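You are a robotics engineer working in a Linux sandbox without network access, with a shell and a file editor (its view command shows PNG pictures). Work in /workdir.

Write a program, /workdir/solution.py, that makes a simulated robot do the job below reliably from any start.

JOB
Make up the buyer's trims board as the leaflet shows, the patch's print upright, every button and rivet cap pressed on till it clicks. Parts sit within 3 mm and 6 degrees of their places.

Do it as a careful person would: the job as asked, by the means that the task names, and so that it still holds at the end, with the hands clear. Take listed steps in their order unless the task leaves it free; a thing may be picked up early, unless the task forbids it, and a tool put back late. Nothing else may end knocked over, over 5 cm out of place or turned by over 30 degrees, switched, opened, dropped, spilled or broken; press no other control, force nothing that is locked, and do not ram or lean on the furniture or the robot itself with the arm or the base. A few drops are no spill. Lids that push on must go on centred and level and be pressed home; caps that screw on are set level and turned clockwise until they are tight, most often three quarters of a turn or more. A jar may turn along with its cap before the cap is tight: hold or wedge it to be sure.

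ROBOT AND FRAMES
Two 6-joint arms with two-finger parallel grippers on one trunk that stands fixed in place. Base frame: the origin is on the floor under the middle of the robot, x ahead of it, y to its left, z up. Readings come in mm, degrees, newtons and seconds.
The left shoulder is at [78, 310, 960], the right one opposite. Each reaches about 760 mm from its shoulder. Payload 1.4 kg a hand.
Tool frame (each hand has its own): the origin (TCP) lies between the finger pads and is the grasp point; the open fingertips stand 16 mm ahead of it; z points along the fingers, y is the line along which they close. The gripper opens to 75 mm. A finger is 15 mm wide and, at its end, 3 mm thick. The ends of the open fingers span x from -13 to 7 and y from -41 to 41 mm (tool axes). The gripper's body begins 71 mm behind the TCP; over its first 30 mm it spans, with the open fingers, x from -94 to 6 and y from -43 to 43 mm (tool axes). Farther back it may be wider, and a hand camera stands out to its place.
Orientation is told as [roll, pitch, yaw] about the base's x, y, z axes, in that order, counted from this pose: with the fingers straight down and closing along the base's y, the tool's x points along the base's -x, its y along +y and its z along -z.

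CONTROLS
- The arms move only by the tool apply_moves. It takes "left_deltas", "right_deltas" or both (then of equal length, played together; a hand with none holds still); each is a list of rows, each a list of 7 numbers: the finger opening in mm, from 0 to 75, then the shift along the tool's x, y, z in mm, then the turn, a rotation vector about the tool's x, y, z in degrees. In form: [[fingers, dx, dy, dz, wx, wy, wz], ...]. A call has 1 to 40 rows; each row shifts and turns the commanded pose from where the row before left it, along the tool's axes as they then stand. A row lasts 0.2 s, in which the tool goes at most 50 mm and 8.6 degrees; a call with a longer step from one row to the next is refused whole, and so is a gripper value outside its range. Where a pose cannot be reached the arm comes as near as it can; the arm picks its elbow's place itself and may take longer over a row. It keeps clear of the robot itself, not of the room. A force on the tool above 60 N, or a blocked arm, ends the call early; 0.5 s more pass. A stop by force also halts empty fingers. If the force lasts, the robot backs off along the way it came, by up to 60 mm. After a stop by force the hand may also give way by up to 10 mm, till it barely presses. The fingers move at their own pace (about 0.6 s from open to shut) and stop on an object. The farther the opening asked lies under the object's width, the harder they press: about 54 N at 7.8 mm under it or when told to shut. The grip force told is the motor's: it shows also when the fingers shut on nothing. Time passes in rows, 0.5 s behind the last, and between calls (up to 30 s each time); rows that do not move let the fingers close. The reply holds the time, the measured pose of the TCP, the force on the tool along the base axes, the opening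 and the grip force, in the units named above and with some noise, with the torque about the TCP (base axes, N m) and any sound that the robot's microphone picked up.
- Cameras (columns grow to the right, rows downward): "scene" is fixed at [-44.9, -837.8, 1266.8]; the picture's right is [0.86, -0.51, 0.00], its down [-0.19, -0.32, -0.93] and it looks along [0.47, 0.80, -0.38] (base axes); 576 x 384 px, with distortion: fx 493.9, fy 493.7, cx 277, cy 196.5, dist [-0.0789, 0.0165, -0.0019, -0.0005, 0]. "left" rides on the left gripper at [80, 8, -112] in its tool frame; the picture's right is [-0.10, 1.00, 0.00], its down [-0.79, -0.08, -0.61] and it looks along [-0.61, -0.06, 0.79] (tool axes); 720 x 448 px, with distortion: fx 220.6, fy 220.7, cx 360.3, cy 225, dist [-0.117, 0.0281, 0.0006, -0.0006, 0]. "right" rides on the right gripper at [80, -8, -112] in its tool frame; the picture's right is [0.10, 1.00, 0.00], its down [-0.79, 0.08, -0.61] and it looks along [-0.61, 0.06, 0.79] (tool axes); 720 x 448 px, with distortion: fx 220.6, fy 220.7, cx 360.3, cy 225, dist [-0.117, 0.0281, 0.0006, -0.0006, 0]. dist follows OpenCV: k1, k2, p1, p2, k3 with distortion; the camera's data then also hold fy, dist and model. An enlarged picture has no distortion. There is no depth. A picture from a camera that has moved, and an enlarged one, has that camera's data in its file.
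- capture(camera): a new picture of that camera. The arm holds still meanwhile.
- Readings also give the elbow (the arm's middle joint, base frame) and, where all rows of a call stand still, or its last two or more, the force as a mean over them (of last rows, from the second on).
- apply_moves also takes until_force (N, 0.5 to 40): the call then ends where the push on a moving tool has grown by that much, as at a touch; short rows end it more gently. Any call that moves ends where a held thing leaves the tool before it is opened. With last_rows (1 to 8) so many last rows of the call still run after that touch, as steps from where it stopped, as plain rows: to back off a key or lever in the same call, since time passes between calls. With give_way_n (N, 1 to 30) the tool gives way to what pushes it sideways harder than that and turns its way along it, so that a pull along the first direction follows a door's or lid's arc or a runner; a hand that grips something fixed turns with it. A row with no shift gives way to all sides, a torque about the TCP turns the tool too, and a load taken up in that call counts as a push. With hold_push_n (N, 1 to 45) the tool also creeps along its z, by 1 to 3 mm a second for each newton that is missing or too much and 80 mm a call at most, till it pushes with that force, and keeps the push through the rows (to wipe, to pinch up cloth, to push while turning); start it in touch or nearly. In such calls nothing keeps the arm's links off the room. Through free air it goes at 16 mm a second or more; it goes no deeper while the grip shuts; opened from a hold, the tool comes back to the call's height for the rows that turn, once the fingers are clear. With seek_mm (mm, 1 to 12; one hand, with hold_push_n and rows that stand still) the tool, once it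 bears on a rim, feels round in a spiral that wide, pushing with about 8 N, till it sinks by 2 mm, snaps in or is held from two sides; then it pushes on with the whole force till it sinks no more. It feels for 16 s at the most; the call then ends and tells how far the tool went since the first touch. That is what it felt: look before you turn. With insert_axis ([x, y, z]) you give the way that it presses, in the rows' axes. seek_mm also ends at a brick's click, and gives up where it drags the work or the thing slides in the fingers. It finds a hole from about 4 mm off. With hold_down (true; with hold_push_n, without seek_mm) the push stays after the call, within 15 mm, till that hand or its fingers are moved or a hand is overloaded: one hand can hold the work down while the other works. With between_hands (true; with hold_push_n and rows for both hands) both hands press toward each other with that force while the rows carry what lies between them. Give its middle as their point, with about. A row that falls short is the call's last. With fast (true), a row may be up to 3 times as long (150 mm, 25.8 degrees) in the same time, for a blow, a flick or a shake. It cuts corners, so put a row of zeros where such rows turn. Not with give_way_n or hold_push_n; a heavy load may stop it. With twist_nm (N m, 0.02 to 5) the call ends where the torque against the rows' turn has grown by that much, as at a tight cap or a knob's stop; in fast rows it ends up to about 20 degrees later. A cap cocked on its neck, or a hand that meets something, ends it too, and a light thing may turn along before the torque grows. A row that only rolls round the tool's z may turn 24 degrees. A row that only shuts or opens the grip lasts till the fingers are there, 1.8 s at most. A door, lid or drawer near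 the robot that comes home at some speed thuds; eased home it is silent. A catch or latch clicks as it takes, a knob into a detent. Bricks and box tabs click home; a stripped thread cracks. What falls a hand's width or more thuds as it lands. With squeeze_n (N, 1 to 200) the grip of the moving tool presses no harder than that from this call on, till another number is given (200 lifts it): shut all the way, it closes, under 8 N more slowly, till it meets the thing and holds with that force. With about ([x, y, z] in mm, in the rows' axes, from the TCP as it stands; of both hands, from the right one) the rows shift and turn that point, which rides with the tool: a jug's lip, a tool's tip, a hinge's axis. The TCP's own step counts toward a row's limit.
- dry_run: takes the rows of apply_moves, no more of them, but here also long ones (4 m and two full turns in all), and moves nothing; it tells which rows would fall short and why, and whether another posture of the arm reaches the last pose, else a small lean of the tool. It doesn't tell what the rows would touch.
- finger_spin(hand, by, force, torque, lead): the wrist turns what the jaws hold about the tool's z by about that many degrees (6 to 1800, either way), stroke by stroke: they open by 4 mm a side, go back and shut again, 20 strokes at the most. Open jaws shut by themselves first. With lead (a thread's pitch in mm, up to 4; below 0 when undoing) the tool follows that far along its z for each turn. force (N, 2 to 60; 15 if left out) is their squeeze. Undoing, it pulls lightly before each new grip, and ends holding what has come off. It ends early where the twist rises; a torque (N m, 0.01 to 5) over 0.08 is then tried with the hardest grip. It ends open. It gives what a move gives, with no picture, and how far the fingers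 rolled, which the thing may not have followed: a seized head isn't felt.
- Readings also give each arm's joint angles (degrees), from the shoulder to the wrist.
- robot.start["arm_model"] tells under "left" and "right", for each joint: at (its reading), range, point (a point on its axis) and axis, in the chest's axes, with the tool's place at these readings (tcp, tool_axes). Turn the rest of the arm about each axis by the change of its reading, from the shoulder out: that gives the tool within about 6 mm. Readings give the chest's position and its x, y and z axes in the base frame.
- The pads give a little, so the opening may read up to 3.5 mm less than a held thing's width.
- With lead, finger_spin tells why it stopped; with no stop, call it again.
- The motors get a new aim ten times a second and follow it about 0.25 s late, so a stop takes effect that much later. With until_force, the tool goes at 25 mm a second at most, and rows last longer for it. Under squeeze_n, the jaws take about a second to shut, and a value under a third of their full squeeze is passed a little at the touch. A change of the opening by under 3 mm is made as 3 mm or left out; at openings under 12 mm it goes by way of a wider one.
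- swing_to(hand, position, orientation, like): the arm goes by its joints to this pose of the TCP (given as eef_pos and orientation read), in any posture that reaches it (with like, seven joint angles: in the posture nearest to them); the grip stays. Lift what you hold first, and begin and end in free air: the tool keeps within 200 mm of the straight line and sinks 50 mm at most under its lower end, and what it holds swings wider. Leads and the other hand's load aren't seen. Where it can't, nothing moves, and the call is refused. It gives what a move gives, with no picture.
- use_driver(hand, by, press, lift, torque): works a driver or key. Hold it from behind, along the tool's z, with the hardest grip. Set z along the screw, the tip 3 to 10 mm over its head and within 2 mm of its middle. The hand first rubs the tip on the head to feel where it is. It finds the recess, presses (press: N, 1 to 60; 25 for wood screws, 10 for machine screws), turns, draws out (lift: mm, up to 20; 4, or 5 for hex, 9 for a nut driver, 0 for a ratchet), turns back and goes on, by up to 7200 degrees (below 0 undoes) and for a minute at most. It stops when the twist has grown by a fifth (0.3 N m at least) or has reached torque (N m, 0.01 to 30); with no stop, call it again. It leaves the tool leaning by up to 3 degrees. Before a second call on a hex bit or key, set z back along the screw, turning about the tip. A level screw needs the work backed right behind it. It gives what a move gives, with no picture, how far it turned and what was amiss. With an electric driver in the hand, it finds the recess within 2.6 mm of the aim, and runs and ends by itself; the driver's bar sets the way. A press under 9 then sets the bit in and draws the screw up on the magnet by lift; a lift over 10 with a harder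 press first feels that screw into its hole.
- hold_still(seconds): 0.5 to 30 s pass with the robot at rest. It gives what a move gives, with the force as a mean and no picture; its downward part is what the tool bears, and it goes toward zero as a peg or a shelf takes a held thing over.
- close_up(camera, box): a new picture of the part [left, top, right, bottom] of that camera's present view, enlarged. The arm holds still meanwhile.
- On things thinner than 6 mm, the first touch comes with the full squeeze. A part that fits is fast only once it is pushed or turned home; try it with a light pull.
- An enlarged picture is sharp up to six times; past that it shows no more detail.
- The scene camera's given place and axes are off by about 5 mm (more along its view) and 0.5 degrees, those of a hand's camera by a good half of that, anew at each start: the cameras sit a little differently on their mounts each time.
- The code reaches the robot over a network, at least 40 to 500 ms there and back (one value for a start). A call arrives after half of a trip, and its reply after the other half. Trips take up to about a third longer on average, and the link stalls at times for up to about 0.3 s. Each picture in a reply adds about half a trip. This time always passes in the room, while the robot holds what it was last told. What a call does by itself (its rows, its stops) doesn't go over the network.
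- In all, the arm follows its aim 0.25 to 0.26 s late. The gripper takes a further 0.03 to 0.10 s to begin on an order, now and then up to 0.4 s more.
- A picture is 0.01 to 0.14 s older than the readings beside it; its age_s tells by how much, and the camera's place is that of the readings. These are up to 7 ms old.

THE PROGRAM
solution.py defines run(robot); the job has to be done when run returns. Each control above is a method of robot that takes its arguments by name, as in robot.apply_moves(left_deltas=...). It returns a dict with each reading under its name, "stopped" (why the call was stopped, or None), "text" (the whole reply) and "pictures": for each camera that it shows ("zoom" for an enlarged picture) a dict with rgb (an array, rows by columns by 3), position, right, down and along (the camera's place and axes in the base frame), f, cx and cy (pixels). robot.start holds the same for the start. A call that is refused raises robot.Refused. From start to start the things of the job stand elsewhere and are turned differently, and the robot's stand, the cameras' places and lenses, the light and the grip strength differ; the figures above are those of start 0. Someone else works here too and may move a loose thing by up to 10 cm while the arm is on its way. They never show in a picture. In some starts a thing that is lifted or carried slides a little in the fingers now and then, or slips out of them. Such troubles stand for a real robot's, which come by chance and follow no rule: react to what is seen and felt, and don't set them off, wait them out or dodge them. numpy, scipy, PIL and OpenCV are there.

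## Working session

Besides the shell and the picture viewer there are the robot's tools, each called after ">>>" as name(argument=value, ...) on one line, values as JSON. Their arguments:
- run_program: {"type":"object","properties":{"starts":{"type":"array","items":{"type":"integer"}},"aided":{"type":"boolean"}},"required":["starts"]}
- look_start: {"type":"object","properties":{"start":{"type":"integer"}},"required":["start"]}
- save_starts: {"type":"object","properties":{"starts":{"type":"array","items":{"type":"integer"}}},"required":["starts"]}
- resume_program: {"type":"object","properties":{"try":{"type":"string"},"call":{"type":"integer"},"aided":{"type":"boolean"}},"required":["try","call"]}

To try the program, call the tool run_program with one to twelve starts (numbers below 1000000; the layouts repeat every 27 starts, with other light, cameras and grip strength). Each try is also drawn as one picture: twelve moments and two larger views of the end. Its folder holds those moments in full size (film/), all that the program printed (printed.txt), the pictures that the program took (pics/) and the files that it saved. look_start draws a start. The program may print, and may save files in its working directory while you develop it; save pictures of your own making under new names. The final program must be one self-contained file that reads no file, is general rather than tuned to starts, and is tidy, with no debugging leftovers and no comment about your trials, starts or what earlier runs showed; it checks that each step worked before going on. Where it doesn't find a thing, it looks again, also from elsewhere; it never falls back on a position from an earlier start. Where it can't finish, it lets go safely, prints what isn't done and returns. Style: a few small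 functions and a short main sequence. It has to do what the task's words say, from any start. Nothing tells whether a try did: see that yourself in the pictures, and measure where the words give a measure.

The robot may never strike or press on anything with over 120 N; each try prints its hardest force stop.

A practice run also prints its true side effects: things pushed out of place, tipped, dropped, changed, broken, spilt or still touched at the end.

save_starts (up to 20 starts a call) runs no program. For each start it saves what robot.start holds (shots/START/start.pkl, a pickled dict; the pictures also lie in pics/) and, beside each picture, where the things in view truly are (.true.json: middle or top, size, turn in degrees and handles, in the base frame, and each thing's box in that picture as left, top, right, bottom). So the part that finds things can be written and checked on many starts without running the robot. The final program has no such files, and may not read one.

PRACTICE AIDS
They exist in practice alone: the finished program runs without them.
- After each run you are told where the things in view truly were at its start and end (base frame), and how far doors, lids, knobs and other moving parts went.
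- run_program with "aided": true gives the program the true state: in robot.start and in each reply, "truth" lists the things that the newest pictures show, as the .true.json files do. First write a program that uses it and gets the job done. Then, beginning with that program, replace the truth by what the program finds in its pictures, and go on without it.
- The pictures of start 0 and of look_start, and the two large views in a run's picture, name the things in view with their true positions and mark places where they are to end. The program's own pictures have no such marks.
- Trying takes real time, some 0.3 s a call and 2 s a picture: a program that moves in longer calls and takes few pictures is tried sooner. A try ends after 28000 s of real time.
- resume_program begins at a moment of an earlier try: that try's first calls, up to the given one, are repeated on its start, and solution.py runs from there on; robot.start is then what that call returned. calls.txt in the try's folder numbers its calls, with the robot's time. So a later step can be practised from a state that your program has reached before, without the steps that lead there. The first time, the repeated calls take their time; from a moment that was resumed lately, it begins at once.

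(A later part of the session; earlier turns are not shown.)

```bash
cd /workdir && cat src/d_arm.py
```

```text
# ---------------------------------------------------------------- the arms

LINKS = np.array([20, 264, 252.2, 74, 0, 0])
JOINT_AXES = np.eye(3)[[2, 1, 1, 1, 2, 0]]
JOINT_RANGES = np.array([(-145, 145), (-175, 27), (0, 170), (-70, 101), (-85, 85), (-117, 117)]).T
JOINT_STIFFNESS = np.array([80, 80, 80, 10, 10, 10]) * 1000 * np.radians(1) ** 2
FINGERS_DOWN = np.diag([-1.0, 1, -1])
WRIST_TO_TOOL = pose((166.3, 0, -44), axes=turn((0, 90, 0)))
TIP = np.array([6.0, 0, 15.5])
OPEN = 75.0
HAND_CORNERS = np.array([(x, side * y, z, 1) for side in (-1, 1)
                         for x, y, z in ((97, 25, -95), (97, 25, -129), (7, 50, -71), (-94, 50, -71), (0, 41, 16))]).T
PLATFORM = np.array([[172.0], [452.0], [865.0]])


def line(start, end, step):
    way = inverse(start) @ end
    count = int(max(length(way[:3, 3]) / step, length(turn_of(way)) / 8) + 0.999)
    return [start @ part_of(way, k / count) for k in range(1, count + 1)]


def hand_axes(yaw, tilt):
    """The tool's axes with the fingers leaning forward and closing along a level line."""
    return turn(UP * yaw) @ turn((0, -tilt, 0)) @ FINGERS_DOWN


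def camera_pose(picture):
    axes = Rotation.from_matrix(np.transpose([picture[key] for key in ("right", "down", "along")]))
    return pose(picture["position"], axes=axes.as_matrix())


class Arm:
    """One arm with its camera. `read` is the tool's pose by the motors, `tool` the same set level by the camera."""

    def __init__(self, robot, side):
        self.robot, self.side = robot, side
        self.base = np.add(robot.start["chest position"], (60, 300 if side == "left" else -300, 0))
        self.lens = robot.start["pictures"][side]
        self.clicks, self.clicked = 0, False
        self.note(robot.start)
        self.mount = self.told_mount = inverse(self.read) @ camera_pose(self.lens)
        self.aim, self.lean, self.opening = self.read, np.eye(4), OPEN
        self.trail = np.zeros(6)
        self.load = self.held = None

    @property
    def tool(self):
        return self.read @ self.lean

    def listen(self, reply):
        """Counts the snaps that were heard to take, less those that popped open again."""
        heard = reply["text"].partition("heard")[2].partition("\n")[0]
        change = heard.count("snap") + heard.count("click") - heard.count("pop")
        if change:
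            self.clicks, self.clicked = self.clicks + change, change > 0
        return reply

    def note(self, reply):
        angles = Rotation.from_euler("xyz", reply[self.side + "_orientation"], degrees=True)
        self.read = pose(reply[self.side + "_eef_pos"], axes=angles.as_matrix() @ FINGERS_DOWN)
        self.width, self.force = reply[self.side + "_grip_width"], np.array(reply[self.side + "_contact_force"])
        self.listen(reply)
        if reply["stopped"]:
            self.aim = self.read
            raise Trouble(f"the {self.side} arm {reply['stopped']}")

    def pose_at(self, joints):
        frame = pose(self.base)
        for angle, axis, link in zip(joints, JOINT_AXES, LINKS):
            frame = frame @ pose(axes=turn(axis * angle)) @ pose((link, 0, 0))
        return frame @ WRIST_TO_TOOL

    def joints_for(self, tool):
        """Joint angles for one or many tool poses, and the arm's stretch from shoulder to wrist."""
        wrist = tool @ inverse(WRIST_TO_TOOL)
        x, y, z = (wrist[..., :3, 3] - self.base).T
        swivel = np.arctan2(y, x)
        relative = Rotation.from_rotvec(np.multiply.outer(-swivel, UP)) * Rotation.from_matrix(wrist[..., :3, :3])
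        pitch, wag, roll = relative.as_euler("YZX").T
        out, down = np.hypot(x, y) - LINKS[0] - LINKS[3] * np.cos(pitch), -z - LINKS[3] * np.sin(pitch)
        stretch, (upper, fore) = np.hypot(out, down), LINKS[1:3]
        elbow = np.arccos(np.clip((stretch ** 2 - upper ** 2 - fore ** 2) / (2 * upper * fore), -1, 0.98))
        shoulder = np.arctan2(down, out) - np.arctan2(fore * np.sin(elbow), upper + fore * np.cos(elbow))
        return np.degrees([swivel, shoulder, elbow, pitch - shoulder - elbow, wag, roll]), stretch

    def leeway(self, tool):
        """About how many mm the poses lie inside the arm's range and clear of the robot's platform."""
        (_, shoulder, elbow, wrist, _, roll), stretch = self.joints_for(tool)
        clear = (abs(tool @ HAND_CORNERS)[:, :3] - PLATFORM).max(1).min(1)
        return np.min([clear, 508 - stretch, 3 * (26 - shoulder), 3 * (150 - elbow), 3 * (99 - wrist), 3 * (113 - abs(roll))], 0)

    def bearing(self, aim, force):
        """The command under which the soft joints exert this force at the given pose."""
        joints = self.joints_for(aim)[0]
        slopes = np.array([(self.pose_at(joints + step) - self.pose_at(joints - step))[:3, 3] for step in np.eye(6) / 2])
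        return self.pose_at(joints + slopes @ force / JOINT_STIFFNESS)

    def follow(self, aims, rest=1):
        """Plays the commanded poses, one a row, as far as the joints allow."""
        rows = []
        for goal in aims + [aims[-1] if aims else self.aim] * rest:
            goal = self.pose_at(self.joints_for(goal)[0].clip(*JOINT_RANGES))
            for aim in line(self.aim, goal, 45) or [goal]:
                step = inverse(self.aim) @ aim
                rows.append(np.r_[self.opening, step[:3, 3], turn_of(step)].tolist())
                self.aim = aim
        for first in range(0, len(rows), 40):
            self.note(self.robot.apply_moves(**{self.side + "_deltas": rows[first:first + 40]}))

    def check_reach(self, *aims):
        if self.leeway(np.array(aims)).min() < -6:
            raise Trouble(f"the {self.side} arm cannot reach there")

    def rise(self, height):
        free = shifted(self.aim, UP * min(height, 15))
        self.follow(line(self.aim, free, 3) + line(free, shifted(self.aim, UP * height), 12))

    def grip(self, opening, squeeze=200):
        self.opening = float(opening)
        rows = [[self.opening, 0, 0, 0, 0, 0, 0]] * 3
        self.note(self.robot.apply_moves(**{self.side + "_deltas": rows}, squeeze_n=squeeze))

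    def travel(self, tool):
        aim = tool @ inverse(self.lean)
        angles = Rotation.from_matrix(aim[:3, :3] @ FINGERS_DOWN).as_euler("xyz", degrees=True)
        try:
            reply = self.robot.swing_to(hand=self.side, position=aim[:3, 3].tolist(), orientation=angles.tolist())
        except self.robot.Refused:
            say('  no swing')
            return self.follow(line(self.aim, aim, 25))
        self.aim = aim
        self.note(reply)
        self.follow([])

    def come_down(self, tool, height=12.0):
        """Reaches the pose with every joint turning the same way each time, so that friction repeats."""
        aim = self.pose_at(self.joints_for(tool @ inverse(self.lean))[0] + self.trail)
        above = shifted(aim, UP * height)
        self.check_reach(aim, above)
        joints = self.joints_for(above)[0]
        ways = np.where(self.joints_for(aim)[0] - joints < -0.02, -1, 1)
        wound = self.pose_at(joints - 1.5 * ways)
        clear = shifted(self.aim, UP * max(above[2, 3] - self.aim[2, 3], 0))
        self.follow(line(self.aim, clear, 8) + line(clear, wound, 15) + [wound] * 2
                    + [self.pose_at(joints - part * ways) for part in (1, 0.5, 0)] + line(above, aim, 2), 2)

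    def learn_trail(self, share):
        """Notes how far the joints have come to rest behind their command."""
        lag = self.joints_for(self.aim)[0] - self.joints_for(self.read)[0]
        _dump_lag(self.side, lag)
        if abs(lag).max() > 4:
            raise Trouble(f"something is in the way of the {self.side} hand")
        self.trail += share * (lag.clip(-2, 2) - self.trail)

    def look(self, points):
        """An enlarged view of the points, with the gripper masked out."""
        lens = self.lens
        size = np.array(lens["rgb"].shape[1::-1])
        matrix = np.array([[lens["f"], 0, lens["cx"]], [0, lens.get("fy", lens["f"]), lens["cy"]], [0, 0, 1]])
        local = carry(inverse(self.tool @ self.mount), points)
        rays = at_height(np.clip(local[:, :2] / np.maximum(local[:, 2:], 1), -2, 2), 1)
        pixels = cv2.projectPoints(rays, np.zeros(3), np.zeros(3), matrix, lens.get("dist"))[0][:, 0].clip(0, size)
        half = np.maximum(np.ptp(pixels, axis=0) / 2, size / 12)
        middle = ((pixels.min(0) + pixels.max(0)) / 2).clip(half, size - half)
        box = np.r_[middle - half, middle + half].round().astype(int).tolist()
        picture = self.listen(self.robot.close_up(camera=self.side, box=box))["pictures"]["zoom"]
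        self.read = camera_pose(picture) @ inverse(self.told_mount)
        return View(picture, self.tool @ self.mount).without(carry(self.tool, piece) for piece in self.gripper())

    def gripper(self):
        """Convex pieces that enclose the fingers and the gripper's body, in the tool's frame."""
        sections = [(16, -5, 2.5), (-3, -21, 6), (-45, -60, 32), (-75, -95, 45)]
        pieces = [[(x, y, z) for x in (8, -95) for y in (-70, 70) for z in (-68, -130)]]
        for side in (-1, 1):
            rings = [[(x, side * (self.width / 2 + y), z) for x in (7, back) for y in (0, thick)]
                     for z, back, thick in sections]
            pieces += [low + high for low, high in zip(rings, rings[1:])]
        return pieces

    def level(self, frame):
        """Takes the thing's plane as level, corrects `tool` for it and returns the thing's corrected pose."""
        pivot = pose(self.tool[:3, 3])
        correction = pivot @ pose(axes=turn(np.degrees(np.cross(frame[:3, 2], UP)))) @ inverse(pivot)
        self.lean = inverse(self.read) @ correction @ self.tool
        return correction @ frame

    def calibrate(self):
        """Finds where the camera truly sits from the open fingertips, seen against changing backgrounds."""
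        tips = [TIP + (0, side * (self.width / 2 + 2.15), 0) for side in (-1, 1)]
        brightest, errors = [0, 0], []
        for yaw, tilt in zip((0, 14, -14, 7, -7, 25, -25, 35, -35), (2, 9, 16, 23, 30, 5, 12, 20, 27)):
            self.travel(pose(self.base + (230, 0, 20), axes=hand_axes(yaw, tilt)))
            planes = []
            for k, tip in enumerate(tips):
                view = self.look(carry(self.tool, [tip]))
                view.rgb = brightest[k] = np.maximum(view.rgb, brightest[k])
                view.camera = self.mount
                ray = fingertip(view, tip)
                planes.append(np.eye(3) - np.outer(ray, ray))
            offsets = np.concatenate([plane @ (tip - self.mount[:3, 3]) for plane, tip in zip(planes, tips)])
            error, miss = np.linalg.lstsq(np.vstack(planes), offsets, rcond=None)[:2]
            errors.append(error)
            say('calib', error, miss)
            if len(errors) > 3 and np.ptp(errors[-3:], axis=0).max() < 0.7 and miss[0] < 2 and length(error) < 18:
                self.mount = shifted(self.mount, error)
                return
        raise Trouble(f"the {self.side} fingertips were not found")
```

```bash
cd /workdir && cat src/e_handle.py
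```

```text
# ---------------------------------------------------------------- finding, taking and setting down

PAD = np.array([3.0, 0, 12.5])
LIFT = 70.0
ARCH = 4.0


def surroundings(shape, frame, margin):
    outline = shape.outline + unit(shape.outline) * margin * 1.4
    return carry(frame, np.vstack([at_height(outline, z) for z in (0, shape.height)]))


def glance(arm, shape, frame, margin):
    view = arm.look(surroundings(shape, frame, margin + 3))
    if arm.load and arm.load is not shape:
        return view.without([surroundings(arm.load, arm.tool @ arm.held, 1)])
    return view


def candidates(arm, shape, guess, reach, twist, others):
    """Places where the thing may lie, each with a view that shows it well."""
    view = glance(arm, shape, guess, reach)
    if reach <= max(shape.width / 4, 10):
        yield guess, view
    for frame in search(view.without(others), shape, guess, max(reach, 8), twist, 5):
        yield frame, view if reach < shape.width else glance(arm, shape, frame, 15).without(others)


def locate(arm, shape, guess, reach, twist=8, covers=(), others=(), play=25.0):
    """The thing's pose, looked for within reach of the guess and turned from it by twist at most.

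    Others are things that it might be taken for; play tells how far its height may be off.
    """
    slack = (10, 10, play, 0.01, 0.01, 0.01) if shape.round else (30, 30, max(play, 6), 4, 4, 20)
    best, best_quality = None, 0.7 if shape in STANDS and reach > 8 else 0.6
    for frame, view in candidates(arm, shape, guess, reach, twist, others):
        frame, quality = best_fit(view, shape, frame, min(reach, shape.width / 4, 12), slack, covers)
        if twist >= 90:
            frame, quality = best_fit(view, shape, right_way_round(view, shape, frame), 3, slack, covers)
        if quality > best_quality:
            best, best_quality = frame, quality
        if quality > 0.8:
            break
    if best is None:
        raise Trouble(f"the {shape.name} is not where it was expected")
    return best


def facing(arm, shape, frame):
    """A round thing counts as turned the way that the arm points."""
    x, y = (frame[:3, 3] - arm.base)[:2]
    return pose(frame[:3, 3], np.degrees(np.arctan2(y, x))) if shape.round else frame


def grip_on(shape, yaw, tilt):
    """The tool's pose in the frame of the thing that it grips."""
    axes = hand_axes(yaw, tilt)
    return pose(shape.grip_point - axes @ PAD, axes=axes)


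def overhang(shape, grip):
    """How far the fingertips reach below the thing that they grip."""
    ends = [(x, side * shape.width / 2, 16) for x in (7, -4) for side in (-1, 1)]
    return max(-carry(grip, ends)[:, 2].min(), 0)


def home_in(arm, wanted, look, tolerance, points=(TIP,), height=12.0):
    """Comes down on the wanted pose, which look() sees anew each time, till the tool's points miss it by little."""
    trail = arm.trail.copy()
    for count, leniency in enumerate((1, 1.2, 1.4, 1.6, 2, 2.5, 3.2, 3.6)):
        if length((wanted - arm.tool)[:2, 3]) > 20 and count:
            arm.rise(LIFT - 15)
            arm.travel(shifted(wanted, UP * (LIFT - 15)))
            wanted = look()
        arm.come_down(wanted, height)
        wanted = look()
        miss = length((carry(inverse(wanted) @ arm.tool, points) - points) / tolerance).max()
        say('  miss', (carry(inverse(wanted) @ arm.tool, points) - points)[0], round(miss, 2))
        arm.learn_trail(max(0.9 / (count + 1), 0.4) if miss < 5 else 0.9)
        if miss < leniency:
            return wanted
    arm.trail = trail
    raise Trouble(f"the {arm.side} hand does not come to rest where it should")


def check_load(arm):
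    """Measures anew how the load sits in the fingers."""
    shape, frame = arm.load, arm.tool @ arm.held
    sideways, twist = (0.6, 0.01) if shape.round else (3, 5)
    slack = (sideways, sideways, 3, shape.tilt_slack, shape.tilt_slack, twist)
    frame, quality = best_fit(glance(arm, shape, frame, 6), shape.firm_part, frame, 3, slack)
    say(f'  held q{quality:.2f}', (inverse(arm.held) @ inverse(arm.tool) @ frame)[:3, 3], turn_of(inverse(arm.held) @ inverse(arm.tool) @ frame).round(1) if shape.tilt_slack > 1 else '', arm.width)
    if quality < 0.5 or arm.width < shape.width - 7:
        raise Trouble(f"the {shape.name} does not sit well in the fingers")
    arm.held = inverse(arm.tool) @ frame


def pinch(arm, shape):
    """Shuts the fingers on a limp thing just so far that it arches a little."""
    asked = wanted = shape.width - 1.2
    for _ in range(5):
        arm.grip(asked + 4, shape.squeeze)
        arm.grip(asked, shape.squeeze)
        say('  pinch', round(asked, 1), arm.width)
        if abs(arm.width - wanted) < 0.75:
            return
        asked += (wanted - arm.width) / 2


def close_on(arm, shape, frame, grip, look):
    """Grips the thing, over which the hand already hovers. look(frame) sees its pose anew."""
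    def wanted(height):
        nonlocal frame
        frame = facing(arm, shape, look(frame))
        return shifted(frame @ grip, UP * height)

    clear = shape.height - shape.grip_point[2] + 12
    tips = [PAD + (0, side * shape.width / 2, 0) for side in (-1, 1)]
    arm.grip(min(shape.width + 16, OPEN))
    above = home_in(arm, shifted(facing(arm, shape, frame) @ grip, UP * clear), lambda: wanted(clear), 3, tips)
    home_in(arm, shifted(above, -UP * clear), lambda: wanted(0), (1.8, 2.2, 1.2), tips, clear + 10)
    before = arm.read
    arm.rise(3)
    if shape.limp:
        pinch(arm, shape)
    else:
        arm.grip(0, shape.squeeze)
    say('  gripped', (arm.read - before)[:3, 3], arm.width)
    return frame


def take(arm, shape, frame, grip, play):
    frame = close_on(arm, shape, frame, grip, lambda guess: locate(arm, shape, guess, 8, play=play))
    if arm.width < shape.width - 7:
        raise Trouble(f"the fingers missed the {shape.name}")
    place = carry(inverse(arm.tool), frame[:3, 3] + UP * ARCH * shape.limp)
    arm.load, arm.held = shape, pose(place * (1, 0, 1), axes=grip[:3, :3].T)
    arm.rise(LIFT)


def lower_onto(arm, seat, look, peg):
    """Lowers the load till its holes are over the pegs of the seat, whose pose look() sees anew.

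    The camera judges distance worst, so further tries aim a little nearer and farther.
    A limp thing gets no farther than onto the pegs' points, and slides down when it is let go.
    """
    def above(seat):
        return shifted(facing(arm, shape, seat), UP * (peg + 2.5) + ahead * (nudge + 0.6 * shape.limp)) @ inverse(arm.held)

    shape, ahead = arm.load, unit(np.cross(arm.tool[:3, 1], UP))
    check_load(arm)
    for nudge in (0, 0, 1.2, -1.2):
        wanted = home_in(arm, above(seat), lambda: above(look()), (0.9, 0.9, 2), carry(arm.held, shape.holes))
        sink = peg + 3 - overhang(shape, inverse(arm.held))
        arm.come_down(shifted(wanted, -UP * sink), sink + 12)
        if arm.clicked:
            return
        seat = look()
        check_load(arm)
        miss = carry(inverse(seat) @ arm.tool @ arm.held, shape.holes) - shape.holes
        say('  lowered', miss[sorted({0, len(miss) - 1})].ravel(), round(overhang(shape, inverse(arm.held)), 1), arm.clicked or '')
        depth = min(0.7 if shape.limp else 1.8, sink - 4.5)
        if arm.clicked or miss[:, 2].max() < peg - depth and length(miss[:, :2]).max() < 2.2:
            return
    raise Trouble(f"the {shape.name} does not go over its pins")


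def push_home(arm, forces):
    """Presses straight down where the hand rests, harder and harder till a click is heard."""
    rest = arm.aim
    with contextlib.suppress(Trouble):
        for force in itertools.takewhile(lambda _: not arm.clicked, forces):
            arm.follow(line(arm.aim, arm.bearing(rest, -UP * force), 4), 2)
            say('  push', force, arm.force, arm.read[:3, 3])
    if arm.aim is not rest:
        arm.follow(line(arm.aim, arm.bearing(rest, -UP * 3 * arm.clicked), 6))


def touch_down(arm, tool):
    """Lowers the hand, from a little above the pose, till it bears on something."""
    arm.come_down(shifted(tool, UP * 18))
    free_lag = (arm.read - arm.aim)[2, 3]
    for _ in range(14):
        arm.follow(line(arm.aim, shifted(arm.aim, -UP * 4), 2))
        if (arm.read - arm.aim)[2, 3] > free_lag + 4:
            return


def let_go(arm):
    width, arm.load = max(arm.width, arm.load.width), None
    arm.grip(width + 3)
    arm.grip(min(width + 10, OPEN))
    arm.rise(45)
```

```bash
cd /workdir && cat src/f_job.py
```

```text
# ---------------------------------------------------------------- the bench

TILTS = np.arange(0, 41, 5)
VIEWPOINTS = [(225, 0, 55, 18), (300, 90, 40, 28), (270, -90, 10, 22)]
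OUT_OF_REACH = 1000.0
DETOUR = 35.0
CARD_HEIGHT = 11.5
CELL = 5.0


class Part:
    """A thing to mount. It lies at `slot` in the frame of `stand` and belongs at `seat` on the board."""

    def __init__(self, shape, stand, slot, seat, peg, colour=None):
        self.shape, self.stand, self.slot, self.seat, self.peg = shape, stand, pose(slot), pose(seat), peg
        self.tone = shape.tone if colour is None else tone(colour)
        self.clicks, self.presses_left = seat[2] > 0, 2
        self.loose = self.seated = self.done = False


def leaflet():
    """The parts in the order in which they go on."""
    samples = [(POCKET, (62, -36), (22, -24)), (PATCH, (62, 53), (55, 55)), (ZIP, (-19, 0), (-40, 6)), (FLY, (-83, 0), (-94, 6))]
    buttons = zip((GOLD, SILVER, BLACK, RED), (25, -75, 75, -25), (60, 24, -12, -48))
    caps = zip([(-75, -5), (-25, -5), (25, -5), (75, -5), (-25, 50), (25, 50)],
               [(-40, 73), (-40, -61), (26.5, 55), (83.5, 55), (3, -6), (41, -6)])
    spools = [(-75, -6, (170, 115, 30)), (75, -54, (35, 60, 100))]
    return ([Part(shape, REST, (*slot, 17), (*seat, 0), 9.6) for shape, slot, seat in samples]
            + [Part(shape, TRAY, (x, -60, 17.5), (-94, y, 4), 5.6) for shape, x, y in buttons]
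            + [Part(CAP, TRAY, (*slot, 17.4), (*seat, 4), 5.6) for slot, seat in caps]
            + [Part(SPOOL, TRAY, (x, 50, 10.5), (92, y, 0), 27, colour) for x, y, colour in spools])


def gap_to(stand, frame, points):
    return (abs(carry(inverse(frame), points)[..., :2]) - stand.outline.max(0)).max(-1)


class Bench:
    """The arms, the parts, and where the board and the two trays were last seen."""

    def __init__(self, robot):
        self.arms = [Arm(robot, "left"), Arm(robot, "right")]
        self.parts, self.places, self.busy = leaflet(), {TABLE: pose()}, None
        self.slid = {BOARD: np.zeros(3), REST: np.zeros(3)}
        self.tried, self.choice = {}, None

    def place_of(self, part):
        return self.places[part.stand] @ part.slot

    def stand_under(self, frame):
        return next((stand for stand in STANDS if gap_to(stand, self.places[stand], frame[:3, 3]) < 0), TABLE)

    def engage(self, arm):
        """Makes this the working arm and draws the other one back."""
        if self.busy not in (None, arm):
            outward = np.sign(self.busy.base[1])
            self.busy.travel(pose(self.busy.base + (190, outward * 160, 40), axes=hand_axes(outward * 40, 10)))
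        self.busy = arm
        return arm

    def overlook(self, place, choice=0):
        """Brings a camera high over the place, at one of several viewpoints, and returns its arm."""
        arms = sorted(self.arms, key=lambda arm: (not arm.load, length((place - arm.base)[:2])))
        arm = self.engage(arms[0])
        ahead, aside, height, tilt = VIEWPOINTS[choice]
        viewpoint = arm.base + (ahead, np.clip(place[1] + aside - arm.base[1], -300, 300), height)
        x, y = (place - viewpoint)[:2]
        if arm.opening < OPEN and not arm.load:
            arm.grip(OPEN)
        arm.travel(pose(viewpoint, axes=hand_axes(np.degrees(np.arctan2(y, max(x, 0) + 150)), tilt)))
        return arm

    def see(self, stand, reach=8):
        """The stand's pose in a new picture from the working arm, which is levelled by it."""
        covers = [surroundings(part.shape, part.slot, 1) for part in self.parts if part.stand is stand]
        try:
            frame = locate(self.busy, stand, self.places[stand], reach, 8 + reach / 5, covers)
            self.places[stand] = self.busy.level(frame)
        except Trouble:
            if reach > 100:
                raise
            return self.see(stand, 130 if reach > 8 else 35)
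        return self.places[stand]

    def survey(self):
        """Finds the board, then the sample rest to its left and the rivet tray to its right."""
        self.seek(BOARD, pose(np.mean([arm.base for arm in self.arms], axis=0) + (400, 10, -210)), 320)
        beside = self.places[BOARD][:3, 3] - UP * CARD_HEIGHT
        for stand, side in ((REST, 1), (TRAY, -1)):
            self.seek(stand, pose(beside + (0, side * 290, 0)), 220)
        say('survey', [(self.places[s][:3, 3].round(), round(yaw_of(self.places[s]))) for s in self.places])
        self.sort_colours()

    def seek(self, stand, guess, reach):
        """Looks for the stand from one viewpoint after the other, each time more widely."""
        for choice in range(3):
            view = glance(self.overlook(guess[:3, 3], choice), stand, guess, reach + 80 * choice)
            for rough in search(view, stand, guess, reach + 80 * choice, 90, 5):
                merit, self.places[stand] = self.orient(stand, rough)
                if merit > 1.35:
                    return self.see(stand)
        raise Lost(f"the {stand.name} is not to be seen")

    def orient(self, stand, rough):
        """Of the four ways round that the stand may lie, the one where edges and colours suit best, with its merit."""
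        def colours(frame):
            if stand is BOARD:
                return mark_contrast(view, stand, frame)
            return np.mean([colour_match(view, part.shape, frame @ part.slot) for part in self.parts if part.stand is stand])

        view = glance(self.busy, stand, rough, 40)
        fits = [best_fit(view, stand, start, 12, (30, 30, 25, 4, 4, 20))
                for yaw in range(0, 360, 90) for start in search(view, stand, rough @ pose(yaw=yaw), 40, 8)]
        say('orient', np.array([(f[1], colours(f[0])) for f in fits]).ravel())
        return max([(quality + colours(frame), frame) for frame, quality in fits], key=lambda result: result[0], default=(0, rough))

    def sort_colours(self):
        """Tells by their colours which button and which spool waits where on the tray."""
        tray = self.places[TRAY]
        view = glance(self.busy, TRAY, tray, 10)
        towards = unit(carry(inverse(tray), view.camera[:3, 3]) * (1, 1, 0))
        for shapes, patch in (((GOLD, SILVER, BLACK, RED), at_height(circle(5.5, 12), 10)),
                              ((SPOOL,), [towards * 12 + UP * z for z in range(8, 24)])):
            group = [part for part in self.parts if part.shape in shapes]
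            seen = [(part.slot, tone(view.colours(view.project(carry(tray @ part.slot, patch))[None]).mean((0, 1))))
                    for part in group]
            say('tones', np.array([t for _, t in seen]).ravel())
            best = min(itertools.permutations(seen), key=lambda order: sum(
                length((shade - part.tone) / (1, 0.15, 0.15)) ** 2 for part, (_, shade) in zip(group, order)))
            for part, (slot, _) in zip(group, best):
                if part.slot is not slot: say('SWAPPED', part.shape.name)
                part.slot = slot

    def bare_table(self, stand):
        """Points on the table round the stand, at which of them nothing is seen to stand, and their gaps to the stand."""
        arm = self.overlook(self.places[stand][:3, 3])
        frame = self.see(stand, 35)
        steps = np.arange(-400, 401, CELL)
        points = at_height(np.stack(np.meshgrid(steps, steps), -1), -CARD_HEIGHT * (stand is BOARD)) + frame[:3, 3]
        gap = gap_to(stand, frame, points)
        bare = np.zeros(gap.shape, bool)
        for opening in (0, OPEN):
            view = glance(arm, stand, frame, 300)
            pixels = view.project(points)
            tones, shown = cv2.medianBlur(tone(view.colours(pixels)), 3), view.shows(pixels)
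            table = np.median(tones[shown & (gap > 20) & (gap < 90)], axis=0)
            bare |= shown & (likeness(tones, table, (0.6, 0.03, 0.035)) > 0.5)
            if arm.load:
                break
            arm.grip(opening, 20)
        _dump('bare', rgb=view.colours(pixels).astype(np.uint8), bare=bare, gap=gap)
        return points, bare, gap

    def efforts(self, shape, frame, lying=False):
        """For each arm and each way to grip the thing at this pose, how awkward that is.

        Fingers that cannot reach below a flat thing hold it well only when they stand nearly upright.
        """
        shallow = shape.limp or lying and not shape.round
        leaning = (abs(TILTS - 6) / 5) ** 2 * (3 if lying else 1) if shallow else (abs(TILTS - 8) / 12) ** 3
        slant = np.add.outer(np.abs(shape.grip_yaws) / 10 * shape.round, leaning).ravel()
        rows = []
        for arm in self.arms:
            tools = facing(arm, shape, levelled(frame)) @ grips(shape)
            room = np.minimum(arm.leeway(tools) - 8, arm.leeway(shifted(tools, UP * LIFT)))
            rows.append(np.where(room > 0, slant + (25 / (room.clip(0) + 2)) ** 2, OUT_OF_REACH))
        return np.array(rows)

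    def ends(self, part, places):
        return (self.efforts(part.shape, places[part.stand] @ part.slot, part.loose),
                self.efforts(part.shape, places[BOARD] @ part.seat))

    def work_left(self, places):
        """How awkward the parts that are still to be mounted are, with the stands at these places."""
        pairs = [self.ends(part, places) for part in self.parts if not part.done]
        return sum(min((start + end).min(), start.min() + end.min() + DETOUR) for start, end in pairs)

    def easiest(self, shape, efforts):
        """The arm and the grip of least effort. Grips that this step has tried already count as harder."""
        if efforts.min() >= OUT_OF_REACH:
            raise Trouble("neither arm reaches there")
        tries = self.tried.setdefault(shape, np.zeros((2, len(shape.grip_yaws))))
        self.choice = arm, way = np.unravel_index((efforts + 3 * tries.repeat(len(TILTS), 1) ** 2).argmin(), efforts.shape)
        tries[arm, way // len(TILTS)] += 1
        say('  grip', self.arms[arm].side, 'yaw', shape.grip_yaws[way // len(TILTS)], 'tilt', TILTS[way % len(TILTS)], round(efforts[arm, way], 1))
        return self.engage(self.arms[arm]), grips(shape)[way]

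    def handle(self, stand):
        """What the stand is slid by: the board's middle pin, or the block on which the pocket lay."""
        return ({BOARD: CAPPED_PIN, REST: BLOCK} if self.parts[0].done else {BOARD: PIN}).get(stand)

    def slide_efforts(self, stand, way):
        return sum(self.efforts(self.handle(stand), shifted(self.places[stand], part * way)) for part in (0, 1))

    def best_way(self, stand, cost):
        """The shift of least cost by which an arm can slide the stand over bare table."""
        points, bare, gap = self.bare_table(stand)
        obstacles = cv2.morphologyEx(np.uint8(~bare & (gap > 22)), cv2.MORPH_OPEN, np.ones((7, 7)))
        room = cv2.erode(cv2.distanceTransform(1 - obstacles, cv2.DIST_L2, 3) * CELL, np.uint8(gap < 0))
        middle = np.array(gap.shape) // 2
        best, least = np.zeros(3), cost(np.zeros(3))
        for cell in np.argwhere(room[::4, ::4] > CELL) * 4:
            way = points[tuple(cell)] - points[tuple(middle)]
            space = room[tuple(np.int32(np.linspace(middle, cell, 20)).T)].min()
            if space > CELL and length(way) < 230 and self.slide_efforts(stand, way).min() < OUT_OF_REACH:
                total = cost(way) + 300 / min(space, 25)
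                if total < least:
                    best, least = way, total
        return best

    def draw_near(self, stand):
        """Slides the stand to where the arms reach its parts, if that is worth it."""
        def work(way):
            return self.work_left({**self.places, stand: shifted(self.places[stand], way)}) + length(way) / 3

        worth = work(np.zeros(3)) - DETOUR
        if self.handle(stand) and worth > 0 and min(map(work, at_height([*circle(60, 8), *circle(140, 8)], 0))) < worth:
            say('===== work', stand.name, round(worth + DETOUR))
            self.slide(stand, self.best_way(stand, work))

    def put_back(self, stand):
        if length(self.slid[stand]) > 25:
            say('===== put back', stand.name, self.slid[stand])
            self.slide(stand, self.best_way(stand, lambda way: 2 * length(way + self.slid[stand])))

    def slide(self, stand, way):
        """Slides the stand by its handle, as far as it follows."""
        say('  way', way)
        if not way.any():
            return
        handle = self.handle(stand)
        arm, grip = self.easiest(handle, self.slide_efforts(stand, way))
        arm.travel(shifted(levelled(self.places[stand]) @ grip, UP * LIFT))
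        start = close_on(arm, handle, self.see(stand, 35), grip, lambda _: self.see(stand))[:3, 3]
        earlier = self.slid[stand]
        for step in line(arm.aim, shifted(arm.aim, way + 40 * unit(way)), 15):
            pad = carry(arm.tool, PAD)
            arm.follow(line(arm.aim, arm.bearing(step, -UP * 5), 5))
            self.places[stand] = shifted(self.places[stand], carry(arm.tool, PAD) - pad)
            slip = carry(arm.tool, PAD) - carry(self.see(stand, 35), handle.grip_point)
            moved = (self.places[stand][:3, 3] - start) * (1, 1, 0)
            self.slid[stand] = earlier + moved
            say('  slide', slip, moved, round(yaw_of(self.places[stand])), arm.force)
            if length(slip) > 10 or moved @ unit(way) > length(way) - 3:
                break
        say('  slid', moved, slip, round(yaw_of(self.places[stand])), arm.force)
        arm.follow(line(arm.aim, arm.read, 5))
        arm.grip(handle.width + 14)
        arm.rise(LIFT)
        self.see(stand, 35)

    def free_spot(self, shape, start, end):
        """A pose on bare table that suits a grip from start and another one on to end."""
        points, bare, _ = self.bare_table(BOARD)
        room = cv2.distanceTransform(np.uint8(bare), cv2.DIST_L2, 3) * CELL
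        places = [place for place in points[::5, ::5][room[::5, ::5] > shape.width / 2 + 15]
                  if min(length((place - arm.base)[:2]) for arm in self.arms) < 480]
        best, least = None, OUT_OF_REACH
        for place, yaw in itertools.product(places, range(0, 1 if shape.round else 360, 20)):
            spot = pose(place, yaw)
            cells = (carry(spot, shape.cloud if shape.round else shape.points) - points[0, 0])[:, 1::-1] / CELL
            space = room[tuple(np.int32(cells.round()).clip(0, len(room) - 1).T)].min()
            if space > 12:
                effort = ((start + 3 * self.efforts(shape, spot)).min() + (3 * self.efforts(shape, spot, True) + end).min()
                          + 200 / min(space, 50) + length(place - self.places[BOARD][:3, 3]) / 50)
                if effort < least:
                    best, least = spot, effort
        if best is None:
            raise Trouble(f"there is no room to set the {shape.name} down")
        say('spot', best[:3, 3], round(yaw_of(best)), least, len(places))
        return best

    def fetch(self, part, efforts):
        """Picks the part up with the easiest grip."""
        shape, frame = part.shape, self.place_of(part)
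        arm, grip = self.easiest(shape, efforts)
        arm.travel(shifted(facing(arm, shape, frame) @ grip, UP * LIFT))
        arm.grip(OPEN)
        if shape.round and part.stand is not TABLE:
            frame = self.see(part.stand, 35) @ part.slot
        else:
            frame = locate(arm, shape, frame, 40, 25, others=self.look_alikes(part), play=18)
            if right_way_round(glance(arm, shape, frame, 5), shape, frame) is not frame:
                part.loose = True
                raise Trouble(f"the {shape.name} lies the other way round")
        if part.loose or shape.limp:
            grip = shifted(grip, UP * max(overhang(shape, grip) - 0.3, 0))
        take(arm, shape, frame, grip, 6 if part.loose else 0.35)

    def release(self, part):
        """Opens the fingers and notes that the part lies about where they held it."""
        part.stand, part.slot, part.loose = TABLE, levelled(self.busy.tool @ self.busy.held), True
        let_go(self.busy)

    def lay_down(self, part, spot):
        """Sets the load down on the table."""
        arm = self.busy
        tool = facing(arm, part.shape, spot) @ grips(part.shape)[self.choice[1]]
        arm.travel(shifted(tool, UP * (LIFT + 10)))
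        touch_down(arm, tool)
        self.release(part)

    def put_aside(self, part):
        """Sets the load down wherever the grip on it allows."""
        start, end = self.ends(part, self.places)
        start[:] = OUT_OF_REACH
        start[self.choice] = 0
        self.lay_down(part, self.free_spot(part.shape, start, end.clip(0, 100)))

    def set_on(self, part):
        """Sets the load on its seat."""
        arm = self.busy
        seat = facing(arm, part.shape, levelled(self.places[BOARD]) @ part.seat)
        tool = seat @ inverse(arm.held)
        arm.check_reach(tool)
        arm.travel(shifted(tool, UP * LIFT))
        lower_onto(arm, self.see(BOARD, 35) @ part.seat, lambda: self.see(BOARD) @ part.seat, part.peg)
        if part.clicks:
            push_home(arm, (4, 9, 15))
        self.release(part)

    def check_seat(self, part):
        """Notes whether the part is home, by its click or by sight, and else whether a press may get it there."""
        arm, shape = self.busy, part.shape
        part.stand, part.slot, part.seated, part.done = BOARD, part.seat, False, part.clicks and arm.clicked
        if not part.done:
            board = self.see(BOARD)
            part.slot = inverse(board) @ locate(arm, shape, board @ part.seat, 4, play=6)
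            miss = carry(inverse(part.seat) @ part.slot, shape.holes) - shape.holes
            say('  seat', miss[sorted({0, len(miss) - 1})].ravel(), arm.clicked or '')
            on_pegs = length(miss[:, :2]).max() < (3.5 if shape.round else 2.5)
            part.seated = on_pegs and part.presses_left > 0
            part.done = arm.clicked if part.clicks else on_pegs and miss[:, 2].max() < (4 if shape.round else 2)
        arm.clicked = False

    def press(self, part):
        """Presses a part that sits on its pegs home with the shut fingertips, at or beside its highest hole."""
        shape = part.shape
        heights = carry(inverse(part.seat) @ part.slot, shape.holes)[:, 2]
        hole = shape.holes[heights.argmax()]
        top = pose(carry(part.seat, hole + 15 * unit(shape.holes.mean(0) - hole) + UP * shape.height))
        arm, grip = self.easiest(CAP, self.efforts(CAP, self.places[BOARD] @ top))
        tool = facing(arm, CAP, self.places[BOARD] @ top) @ grip
        height = heights.max() + (4 if shape.round else 7)

        def above(board):
            return pose((board @ top)[:3, 3] + UP * height - tool[:3, :3] @ TIP, axes=tool[:3, :3])

        arm.travel(shifted(tool, UP * LIFT))
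        arm.grip(0, 20)
        arm.clicked = False
        wanted = home_in(arm, above(self.see(BOARD, 35)), lambda: above(self.see(BOARD)), (1.2, 1.2, 3))
        arm.come_down(shifted(wanted, -UP * (height + 2)), height + 14)
        push_home(arm, (5, 10, 16, 24, 33, 42, 49, 55) if part.clicks else (4,))
        arm.rise(45)

    def move(self, part):
        """Picks the part up for its seat or, if no one grip serves for that, carries it to a free spot on the way."""
        for stand in self.slid:
            self.draw_near(stand)
        start, end = self.ends(part, self.places)
        if (start + end).min() <= start.min() + end.min() + DETOUR:
            return self.fetch(part, start + end)
        spot = self.free_spot(part.shape, start, end)
        self.fetch(part, start + self.efforts(part.shape, spot) * 3)
        self.lay_down(part, spot)

    def look_alikes(self, part):
        return [surroundings(other.shape, self.place_of(other), 3) for other in self.parts
                if other is not part and other.shape.round and part.shape.round]

    def hunt(self, part):
        """Looks for a part that may have strayed: where it was last, then all over the bench."""
        last = self.place_of(part)
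        regions = [(last[:3, 3], 130)] + [(self.places[stand][:3, 3], 280) for stand in STANDS]
        for choice, (middle, reach) in itertools.product(range(3), regions):
            arm = self.overlook(middle, choice)
            distances = {stand: length((self.places[stand][:3, 3] - middle)[:2]) for stand in STANDS}
            for stand in sorted(STANDS, key=distances.get)[1::-1]:
                with contextlib.suppress(Trouble):
                    self.see(stand, 35)
            height = self.places[stand][2, 3] - CARD_HEIGHT * (stand is BOARD) + (8 if part.loose else part.slot[2, 3])
            with contextlib.suppress(Trouble):
                frame = locate(arm, part.shape, pose((*middle[:2], height)), reach, 180,
                               others=self.look_alikes(part), play=0.01 if part.shape.round else 12)
                say('  hunted', (frame - self.place_of(part))[:3, 3], round(yaw_of(frame)), round(slope_of(frame)))
                if part.loose or length((frame - self.place_of(part))[:2, 3]) > 12:
                    part.stand, part.loose = self.stand_under(frame), True
                    part.slot = inverse(self.places[part.stand]) @ frame
                return
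        raise Lost(f"the {part.shape.name} is nowhere to be seen")

    def lift_clear(self):
        """Raises the working hand over the things, open unless it holds a loose part."""
        arm = self.busy
        if arm.load and arm.clicked:
            let_go(arm)
        if not arm.load and arm.opening < arm.width - 1:
            arm.grip(min(arm.width + 12, OPEN))
        height = self.places[BOARD][2, 3] + LIFT + 20 - arm.aim[2, 3]
        if height > 5:
            arm.rise(height)

    def take_stock(self, part, failures):
        """After a step that failed, finds out anew where the board and the part are."""
        arm = self.busy
        if arm.load and arm.width < 3:
            self.release(part)
        self.overlook(self.places[BOARD][:3, 3], (failures - 1) % 3)
        self.see(BOARD, 35)
        if arm.load and failures > 1:
            self.put_aside(part)
            self.lift_clear()
        if not arm.load and not part.seated:
            self.hunt(part)

    def next_step(self, part):
        if self.busy.load:
            self.set_on(part)
            part.presses_left = 9 if part.clicks else 2
        elif part.seated:
            self.press(part)
            part.presses_left -= 1
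        else:
            return self.move(part)
        self.check_seat(part)

    def mount(self, part):
        """Works on the part, step by step, till it is home."""
        say('=====', part.shape.name, part.seat[:2, 3])
        self.tried, failures = {}, 0
        for _ in range(24):
            try:
                self.lift_clear()
                if self.busy.clicked:
                    self.check_seat(part)
                if part.done:
                    return
                if failures:
                    self.take_stock(part, failures)
                self.next_step(part)
                failures = 0
            except Trouble as trouble:
                say('TROUBLE', trouble)
                failures += 1
        raise Lost(f"the {part.shape.name} cannot be got home")

    def clicks_missing(self):
        return sum(part.clicks and part.done for part in self.parts) > sum(arm.clicks for arm in self.arms)

    def press_popped(self):
        """If a snap was heard to pop open later on, presses the parts once more till it clicks again."""
        for part in sorted(self.parts, key=lambda part: length(part.seat[:2, 3])):
            if part.clicks and part.done and self.clicks_missing():
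                say('===== again', part.shape.name)
                with contextlib.suppress(Trouble):
                    self.press(part)
                self.lift_clear()

    def clear_up(self):
        """Sets any load down, slides the stands back and draws the arms clear."""
        def unload():
            if self.busy.load:
                self.put_aside(next(part for part in self.parts if not part.done))

        self.tried = {}
        for step in (unload, self.press_popped, lambda: self.put_back(REST), lambda: self.put_back(BOARD),
                     self.press_popped, lambda: self.engage(None)):
            for _ in range(3):
                with contextlib.suppress(Trouble):
                    self.lift_clear()
                    step()
                    break


@functools.cache
def grips(shape):
    return np.array([grip_on(shape, yaw, tilt) for yaw in shape.grip_yaws for tilt in TILTS])


def make_up(bench):
    for arm in bench.arms:
        bench.engage(arm).calibrate()
    bench.survey()
    try:
        for part in bench.parts:
            bench.mount(part)
    finally:
        bench.clear_up()


def run(robot):
    bench = Bench(robot)
    try:
        make_up(bench)
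    except (Trouble, Lost) as reason:
        print("Stopped:", reason)
    left = [part.shape.name for part in bench.parts if not part.done] + ["a snap that popped"] * bench.clicks_missing()
    print("Not done: " + ", ".join(left) if left else "The board is made up.")
```

```bash
cd /workdir && cat src/a_geom.py src/b_shapes.py
```

```text
"""Makes up the trims board: samples over the pins, then buttons, spools and rivet caps.

The arms read their poses only roughly, so every fine move is measured in the hand's own
camera: outlines of known shape are fitted to the picture, both of what the hand holds and
of where it is to go. Poses are 4 x 4 matrices; lengths are in mm and angles in degrees.
"""
import contextlib
import copy
import functools
import itertools

import cv2
import numpy as np
from scipy.ndimage import median_filter
from scipy.spatial.transform import Rotation

UP = np.array([0.0, 0.0, 1.0])


class Trouble(Exception):
    """A step did not work."""


class Lost(Exception):
    """The job cannot go on."""


# ---------------------------------------------------------------- geometry

def turn(vector):
    return Rotation.from_rotvec(np.radians(vector)).as_matrix()


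def turn_of(matrix):
    return np.degrees(Rotation.from_matrix(matrix[:3, :3]).as_rotvec())


def pose(place=(0, 0, 0), yaw=0.0, axes=None):
    result = np.eye(4)
    result[:3, :3] = turn(UP * yaw) if axes is None else axes
    result[:3, 3] = place
    return result


def inverse(frame):
    return np.linalg.inv(frame)


def carry(frame, points):
    return np.asarray(points, float) @ frame[:3, :3].T + frame[:3, 3]


def shifted(frame, by):
    return pose(by) @ frame


def part_of(step, share):
    return pose(step[:3, 3] * share, axes=turn(turn_of(step) * share))


def yaw_of(frame):
    return np.degrees(np.arctan2(-frame[0, 1], frame[1, 1]))


def slope_of(frame):
    return np.degrees(np.arccos(np.clip(frame[2, 2], -1, 1)))


def levelled(frame):
    return pose(frame[:3, 3], yaw_of(frame))


def length(vector):
    return np.linalg.norm(vector, axis=-1)


def unit(vector):
    return vector / np.maximum(length(vector), 1e-9)[..., None]


def rectangle(width, height, x=0.0, y=0.0):
    return np.array([(-1, -1), (1, -1), (1, 1), (-1, 1)]) * (width / 2, height / 2) + (x, y)


def circle(radius, count, x=0.0, y=0.0):
    angles = np.linspace(0, 2 * np.pi, count, endpoint=False)
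    return np.c_[np.cos(angles), np.sin(angles)] * radius + (x, y)


def at_height(points, z):
    points = np.asarray(points, float)
    return np.concatenate([points, np.full(points.shape[:-1] + (1,), float(z))], -1)


# ---------------------------------------------------------------- what the things look like

def tone(rgb):
    """Brightness and two hue coordinates, which shade and shadow change little."""
    rgb = np.asarray(rgb, np.float32) + 10
    total = rgb.sum(-1)
    red, green, blue = np.moveaxis(rgb, -1, 0)
    return np.stack([np.log(total), (red - green) / total, (green - blue) / total], -1)


def likeness(tones, reference, spread):
    return 1 / (1 + (((tones - reference) / spread) ** 2).sum(-1) ** 2)


class Shape:
    """An outline of one main colour; the origin lies in its bottom face."""

    def __init__(self, name, outline, height, colour, spread):
        self.name, self.outline, self.height = name, np.asarray(outline, float), height
        self.tone, self.spread = tone(colour), np.array(spread, np.float32)
        self.radius = length(self.outline).max()
        self.width = np.ptp(self.outline, axis=0).min()
        self.limp, self.tilt_slack, self.firm_part = False, 5.0, self


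class Slab(Shape):
    """A flat thing. Insets are outlines of other colours on its top; marks tell its ends apart."""
    round, stitched, least_match, squeeze, grip_point = False, False, 0.0, 25, UP * 2

    def __init__(self, name, outline, height, colour, spread, insets=(), marks=()):
        super().__init__(name, outline, height, colour, spread)
        self.marks, self.level = np.array(marks, float), height
        self.cloud = np.vstack([at_height(outline, 0), at_height(outline, height)])
        edges = []
        for polygon in [self.outline] + [inset[::-1] for inset in insets]:
            outer = polygon is self.outline
            for a, b in zip(polygon, np.roll(polygon, -1, 0)):
                count = max(1, int(length(b - a) / (2.5 if outer else 1.5)))
                edges += [(*(a + (b - a) * k / (count + 1)), *unit(b - a), outer) for k in range(1, count + 1)]
        edges = np.array(edges)
        self.points = at_height(edges[:, :2], height)
        self.tangents = at_height(edges[:, 2:4], 0)
        self.outer = edges[:, 4] > 0

    def contour(self, eye):
        """The edges seen from eye: points, the feet of side faces under them, and tangents."""
        side_seen = ((eye - self.points) * np.cross(self.tangents, UP)).sum(1) > 0
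        return self.points, self.points - np.outer(side_seen & self.outer, UP * self.height), self.tangents


class Turned(Shape):
    """A round thing, given from the top down by convex profiles of (radius, height) pairs."""
    round, least_match, squeeze, holes, grip_yaws = True, 0.12, 45, np.zeros((1, 3)), (0, 50, -50)

    def __init__(self, name, profiles, grip_height, colour, spread):
        radius, height = np.vstack(profiles).max(0)
        super().__init__(name, circle(radius, 24), height, colour, spread)
        self.bodies = [np.vstack([at_height(circle(r, 90), z) for r, z in profile]) for profile in profiles]
        tall = height > 2 * radius
        self.cloud, self.level = np.vstack(self.bodies[:1] if tall else self.bodies), height - 1
        self.grip_point, self.tilt_slack = UP * grip_height, 5.0 if tall else 0.01

    def contour(self, eye):
        def flattened(points):
            return np.float32((points - eye) @ np.c_[across, np.cross(across, sight)] / ((points - eye) @ sight)[:, None])

        sight = unit(UP * self.level - eye)
        across = unit(np.cross(sight, [0.01, 0.02, 1]))
        nearer, edges = [], []
        for body in self.bodies:
            hull = body[cv2.convexHull(flattened(body), returnPoints=False).ravel()]
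            hull = np.vstack([hull, hull[:1]])
            way = np.r_[0, np.cumsum(length(np.diff(flattened(hull), axis=0)))]
            stops = np.linspace(0, way[-1], 72, endpoint=False)
            rim = np.stack([np.interp(stops, way, column) for column in hull.T], 1)
            seen = [all(cv2.pointPolygonTest(other, point.tolist(), False) < 0 for other in nearer) for point in flattened(rim)]
            edges.append(np.c_[rim, unit(np.roll(rim, -1, 0) - np.roll(rim, 1, 0))][seen])
            nearer.append(flattened(hull))
        edges = np.vstack(edges)
        return edges[:, :3], edges[:, :3], edges[:, 3:]


class Handle:
    """Something firm on a stand, by which the fingers can slide it."""
    round, limp, squeeze = False, False, 18

    def __init__(self, grip_point, width, grip_yaws):
        self.grip_point, self.width, self.grip_yaws = np.array(grip_point, float), width, grip_yaws
        self.height = grip_point[2] + 4


def sample(name, outline, colour, spread, holes, marks=()):
    shape = Slab(name, outline, 4, colour, spread, [circle(3.72, 12, x, y) for x, y in holes], marks)
    shape.holes, shape.stitched, shape.least_match = at_height(holes, 0), True, 0.33
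    shape.grip_yaws = (90, -90) if np.ptp(shape.outline[:, 0]) == shape.width else (0, 180)
    return shape


def hem_of(shape, start):
    """The end of a limp sample that stays flat while the fingers arch its middle."""
    hem, keep = copy.copy(shape), shape.points[:, 1] > start
    hem.points, hem.tangents, hem.outer = shape.points[keep], shape.tangents[keep], shape.outer[keep]
    return hem


SWATCHES = [(-64, 60), (-64, 24), (-64, -12), (-64, -48), (70, -6), (70, -54)]
BOARD = Slab("trims board", rectangle(242, 176), 0, (175, 167, 142), (0.45, 0.035, 0.05),
             [rectangle(11.23, 17.23, x, y) for x, y in SWATCHES], SWATCHES)
REST = Slab("sample rest", rectangle(225, 190), 9, (130, 105, 75), (1.0, 0.045, 0.07))
TRAY = Slab("rivet board", rectangle(200, 180), 9, (130, 105, 75), (1.0, 0.045, 0.07))
TABLE, STANDS = "table", (BOARD, REST, TRAY)
FLY = sample("fly", rectangle(40, 150), (60, 76, 104), (0.8, 0.06, 0.08), [(0, 54), (0, 18), (0, -18), (0, -54)])
ZIP = sample("zip", rectangle(28, 150), (28, 30, 42), (0.6, 0.06, 0.09), [(0, 67), (0, -67)],
             [(x, y) for x in (-4.5, 4.5) for y in (46, 50, 54)])
PATCH = sample("patch", rectangle(75, 50), (145, 98, 58), (0.9, 0.05, 0.06), [(-28.5, 0), (28.5, 0)],
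               [(side * x, y) for side in (-1, 1) for x in range(11, 18) for y in (2.5, 3.5, 4.5)])
POCKET = sample("pocket", [(0, -42), (28, -27), (28, 27), (-28, 27), (-28, -27)], (98, 120, 150),
                (0.7, 0.05, 0.07), [(-19, 18), (19, 18)])
POCKET.limp, POCKET.grip_point, POCKET.firm_part = True, np.array([0, -10.5, 2]), hem_of(POCKET, 10)
PIN, CAPPED_PIN = (Handle((3, -6, height), 12, range(0, 360, 15)) for height in (5.5, 9.3))
BLOCK = Handle((62.5, -39, 15), 37, (0, 90, 180, 270))
BUTTON_PROFILE = [[(8.7, 10.9)], [(8.65, 10.85), (9.5, 10.1)], [(9.45, 10), (9.5, 6.6), (5, 0)]]
GOLD = Turned("gold button", BUTTON_PROFILE, 8.3, (170, 140, 35), (0.9, 0.08, 0.12))
SILVER = Turned("silver button", BUTTON_PROFILE, 8.3, (155, 160, 160), (0.9, 0.04, 0.05))
BLACK = Turned("black button", BUTTON_PROFILE, 8.3, (45, 47, 50), (0.9, 0.05, 0.06))
RED = Turned("red button", BUTTON_PROFILE, 8.3, (165, 45, 40), (0.9, 0.2, 0.08))
CAP = Turned("rivet cap", [[(6, 0), (6, 5.7), (5.3, 6.5), (4, 7), (2.4, 8.2)]], 5.3, (165, 90, 45), (1.1, 0.12, 0.08))
SPOOL = Turned("spool", [[(13.5, 32.9), (13.5, 36)], [(12.5, 3), (12.5, 33)], [(13.5, 0), (13.5, 3)]], 28,
               (215, 220, 215), (0.6, 0.035, 0.04))
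```

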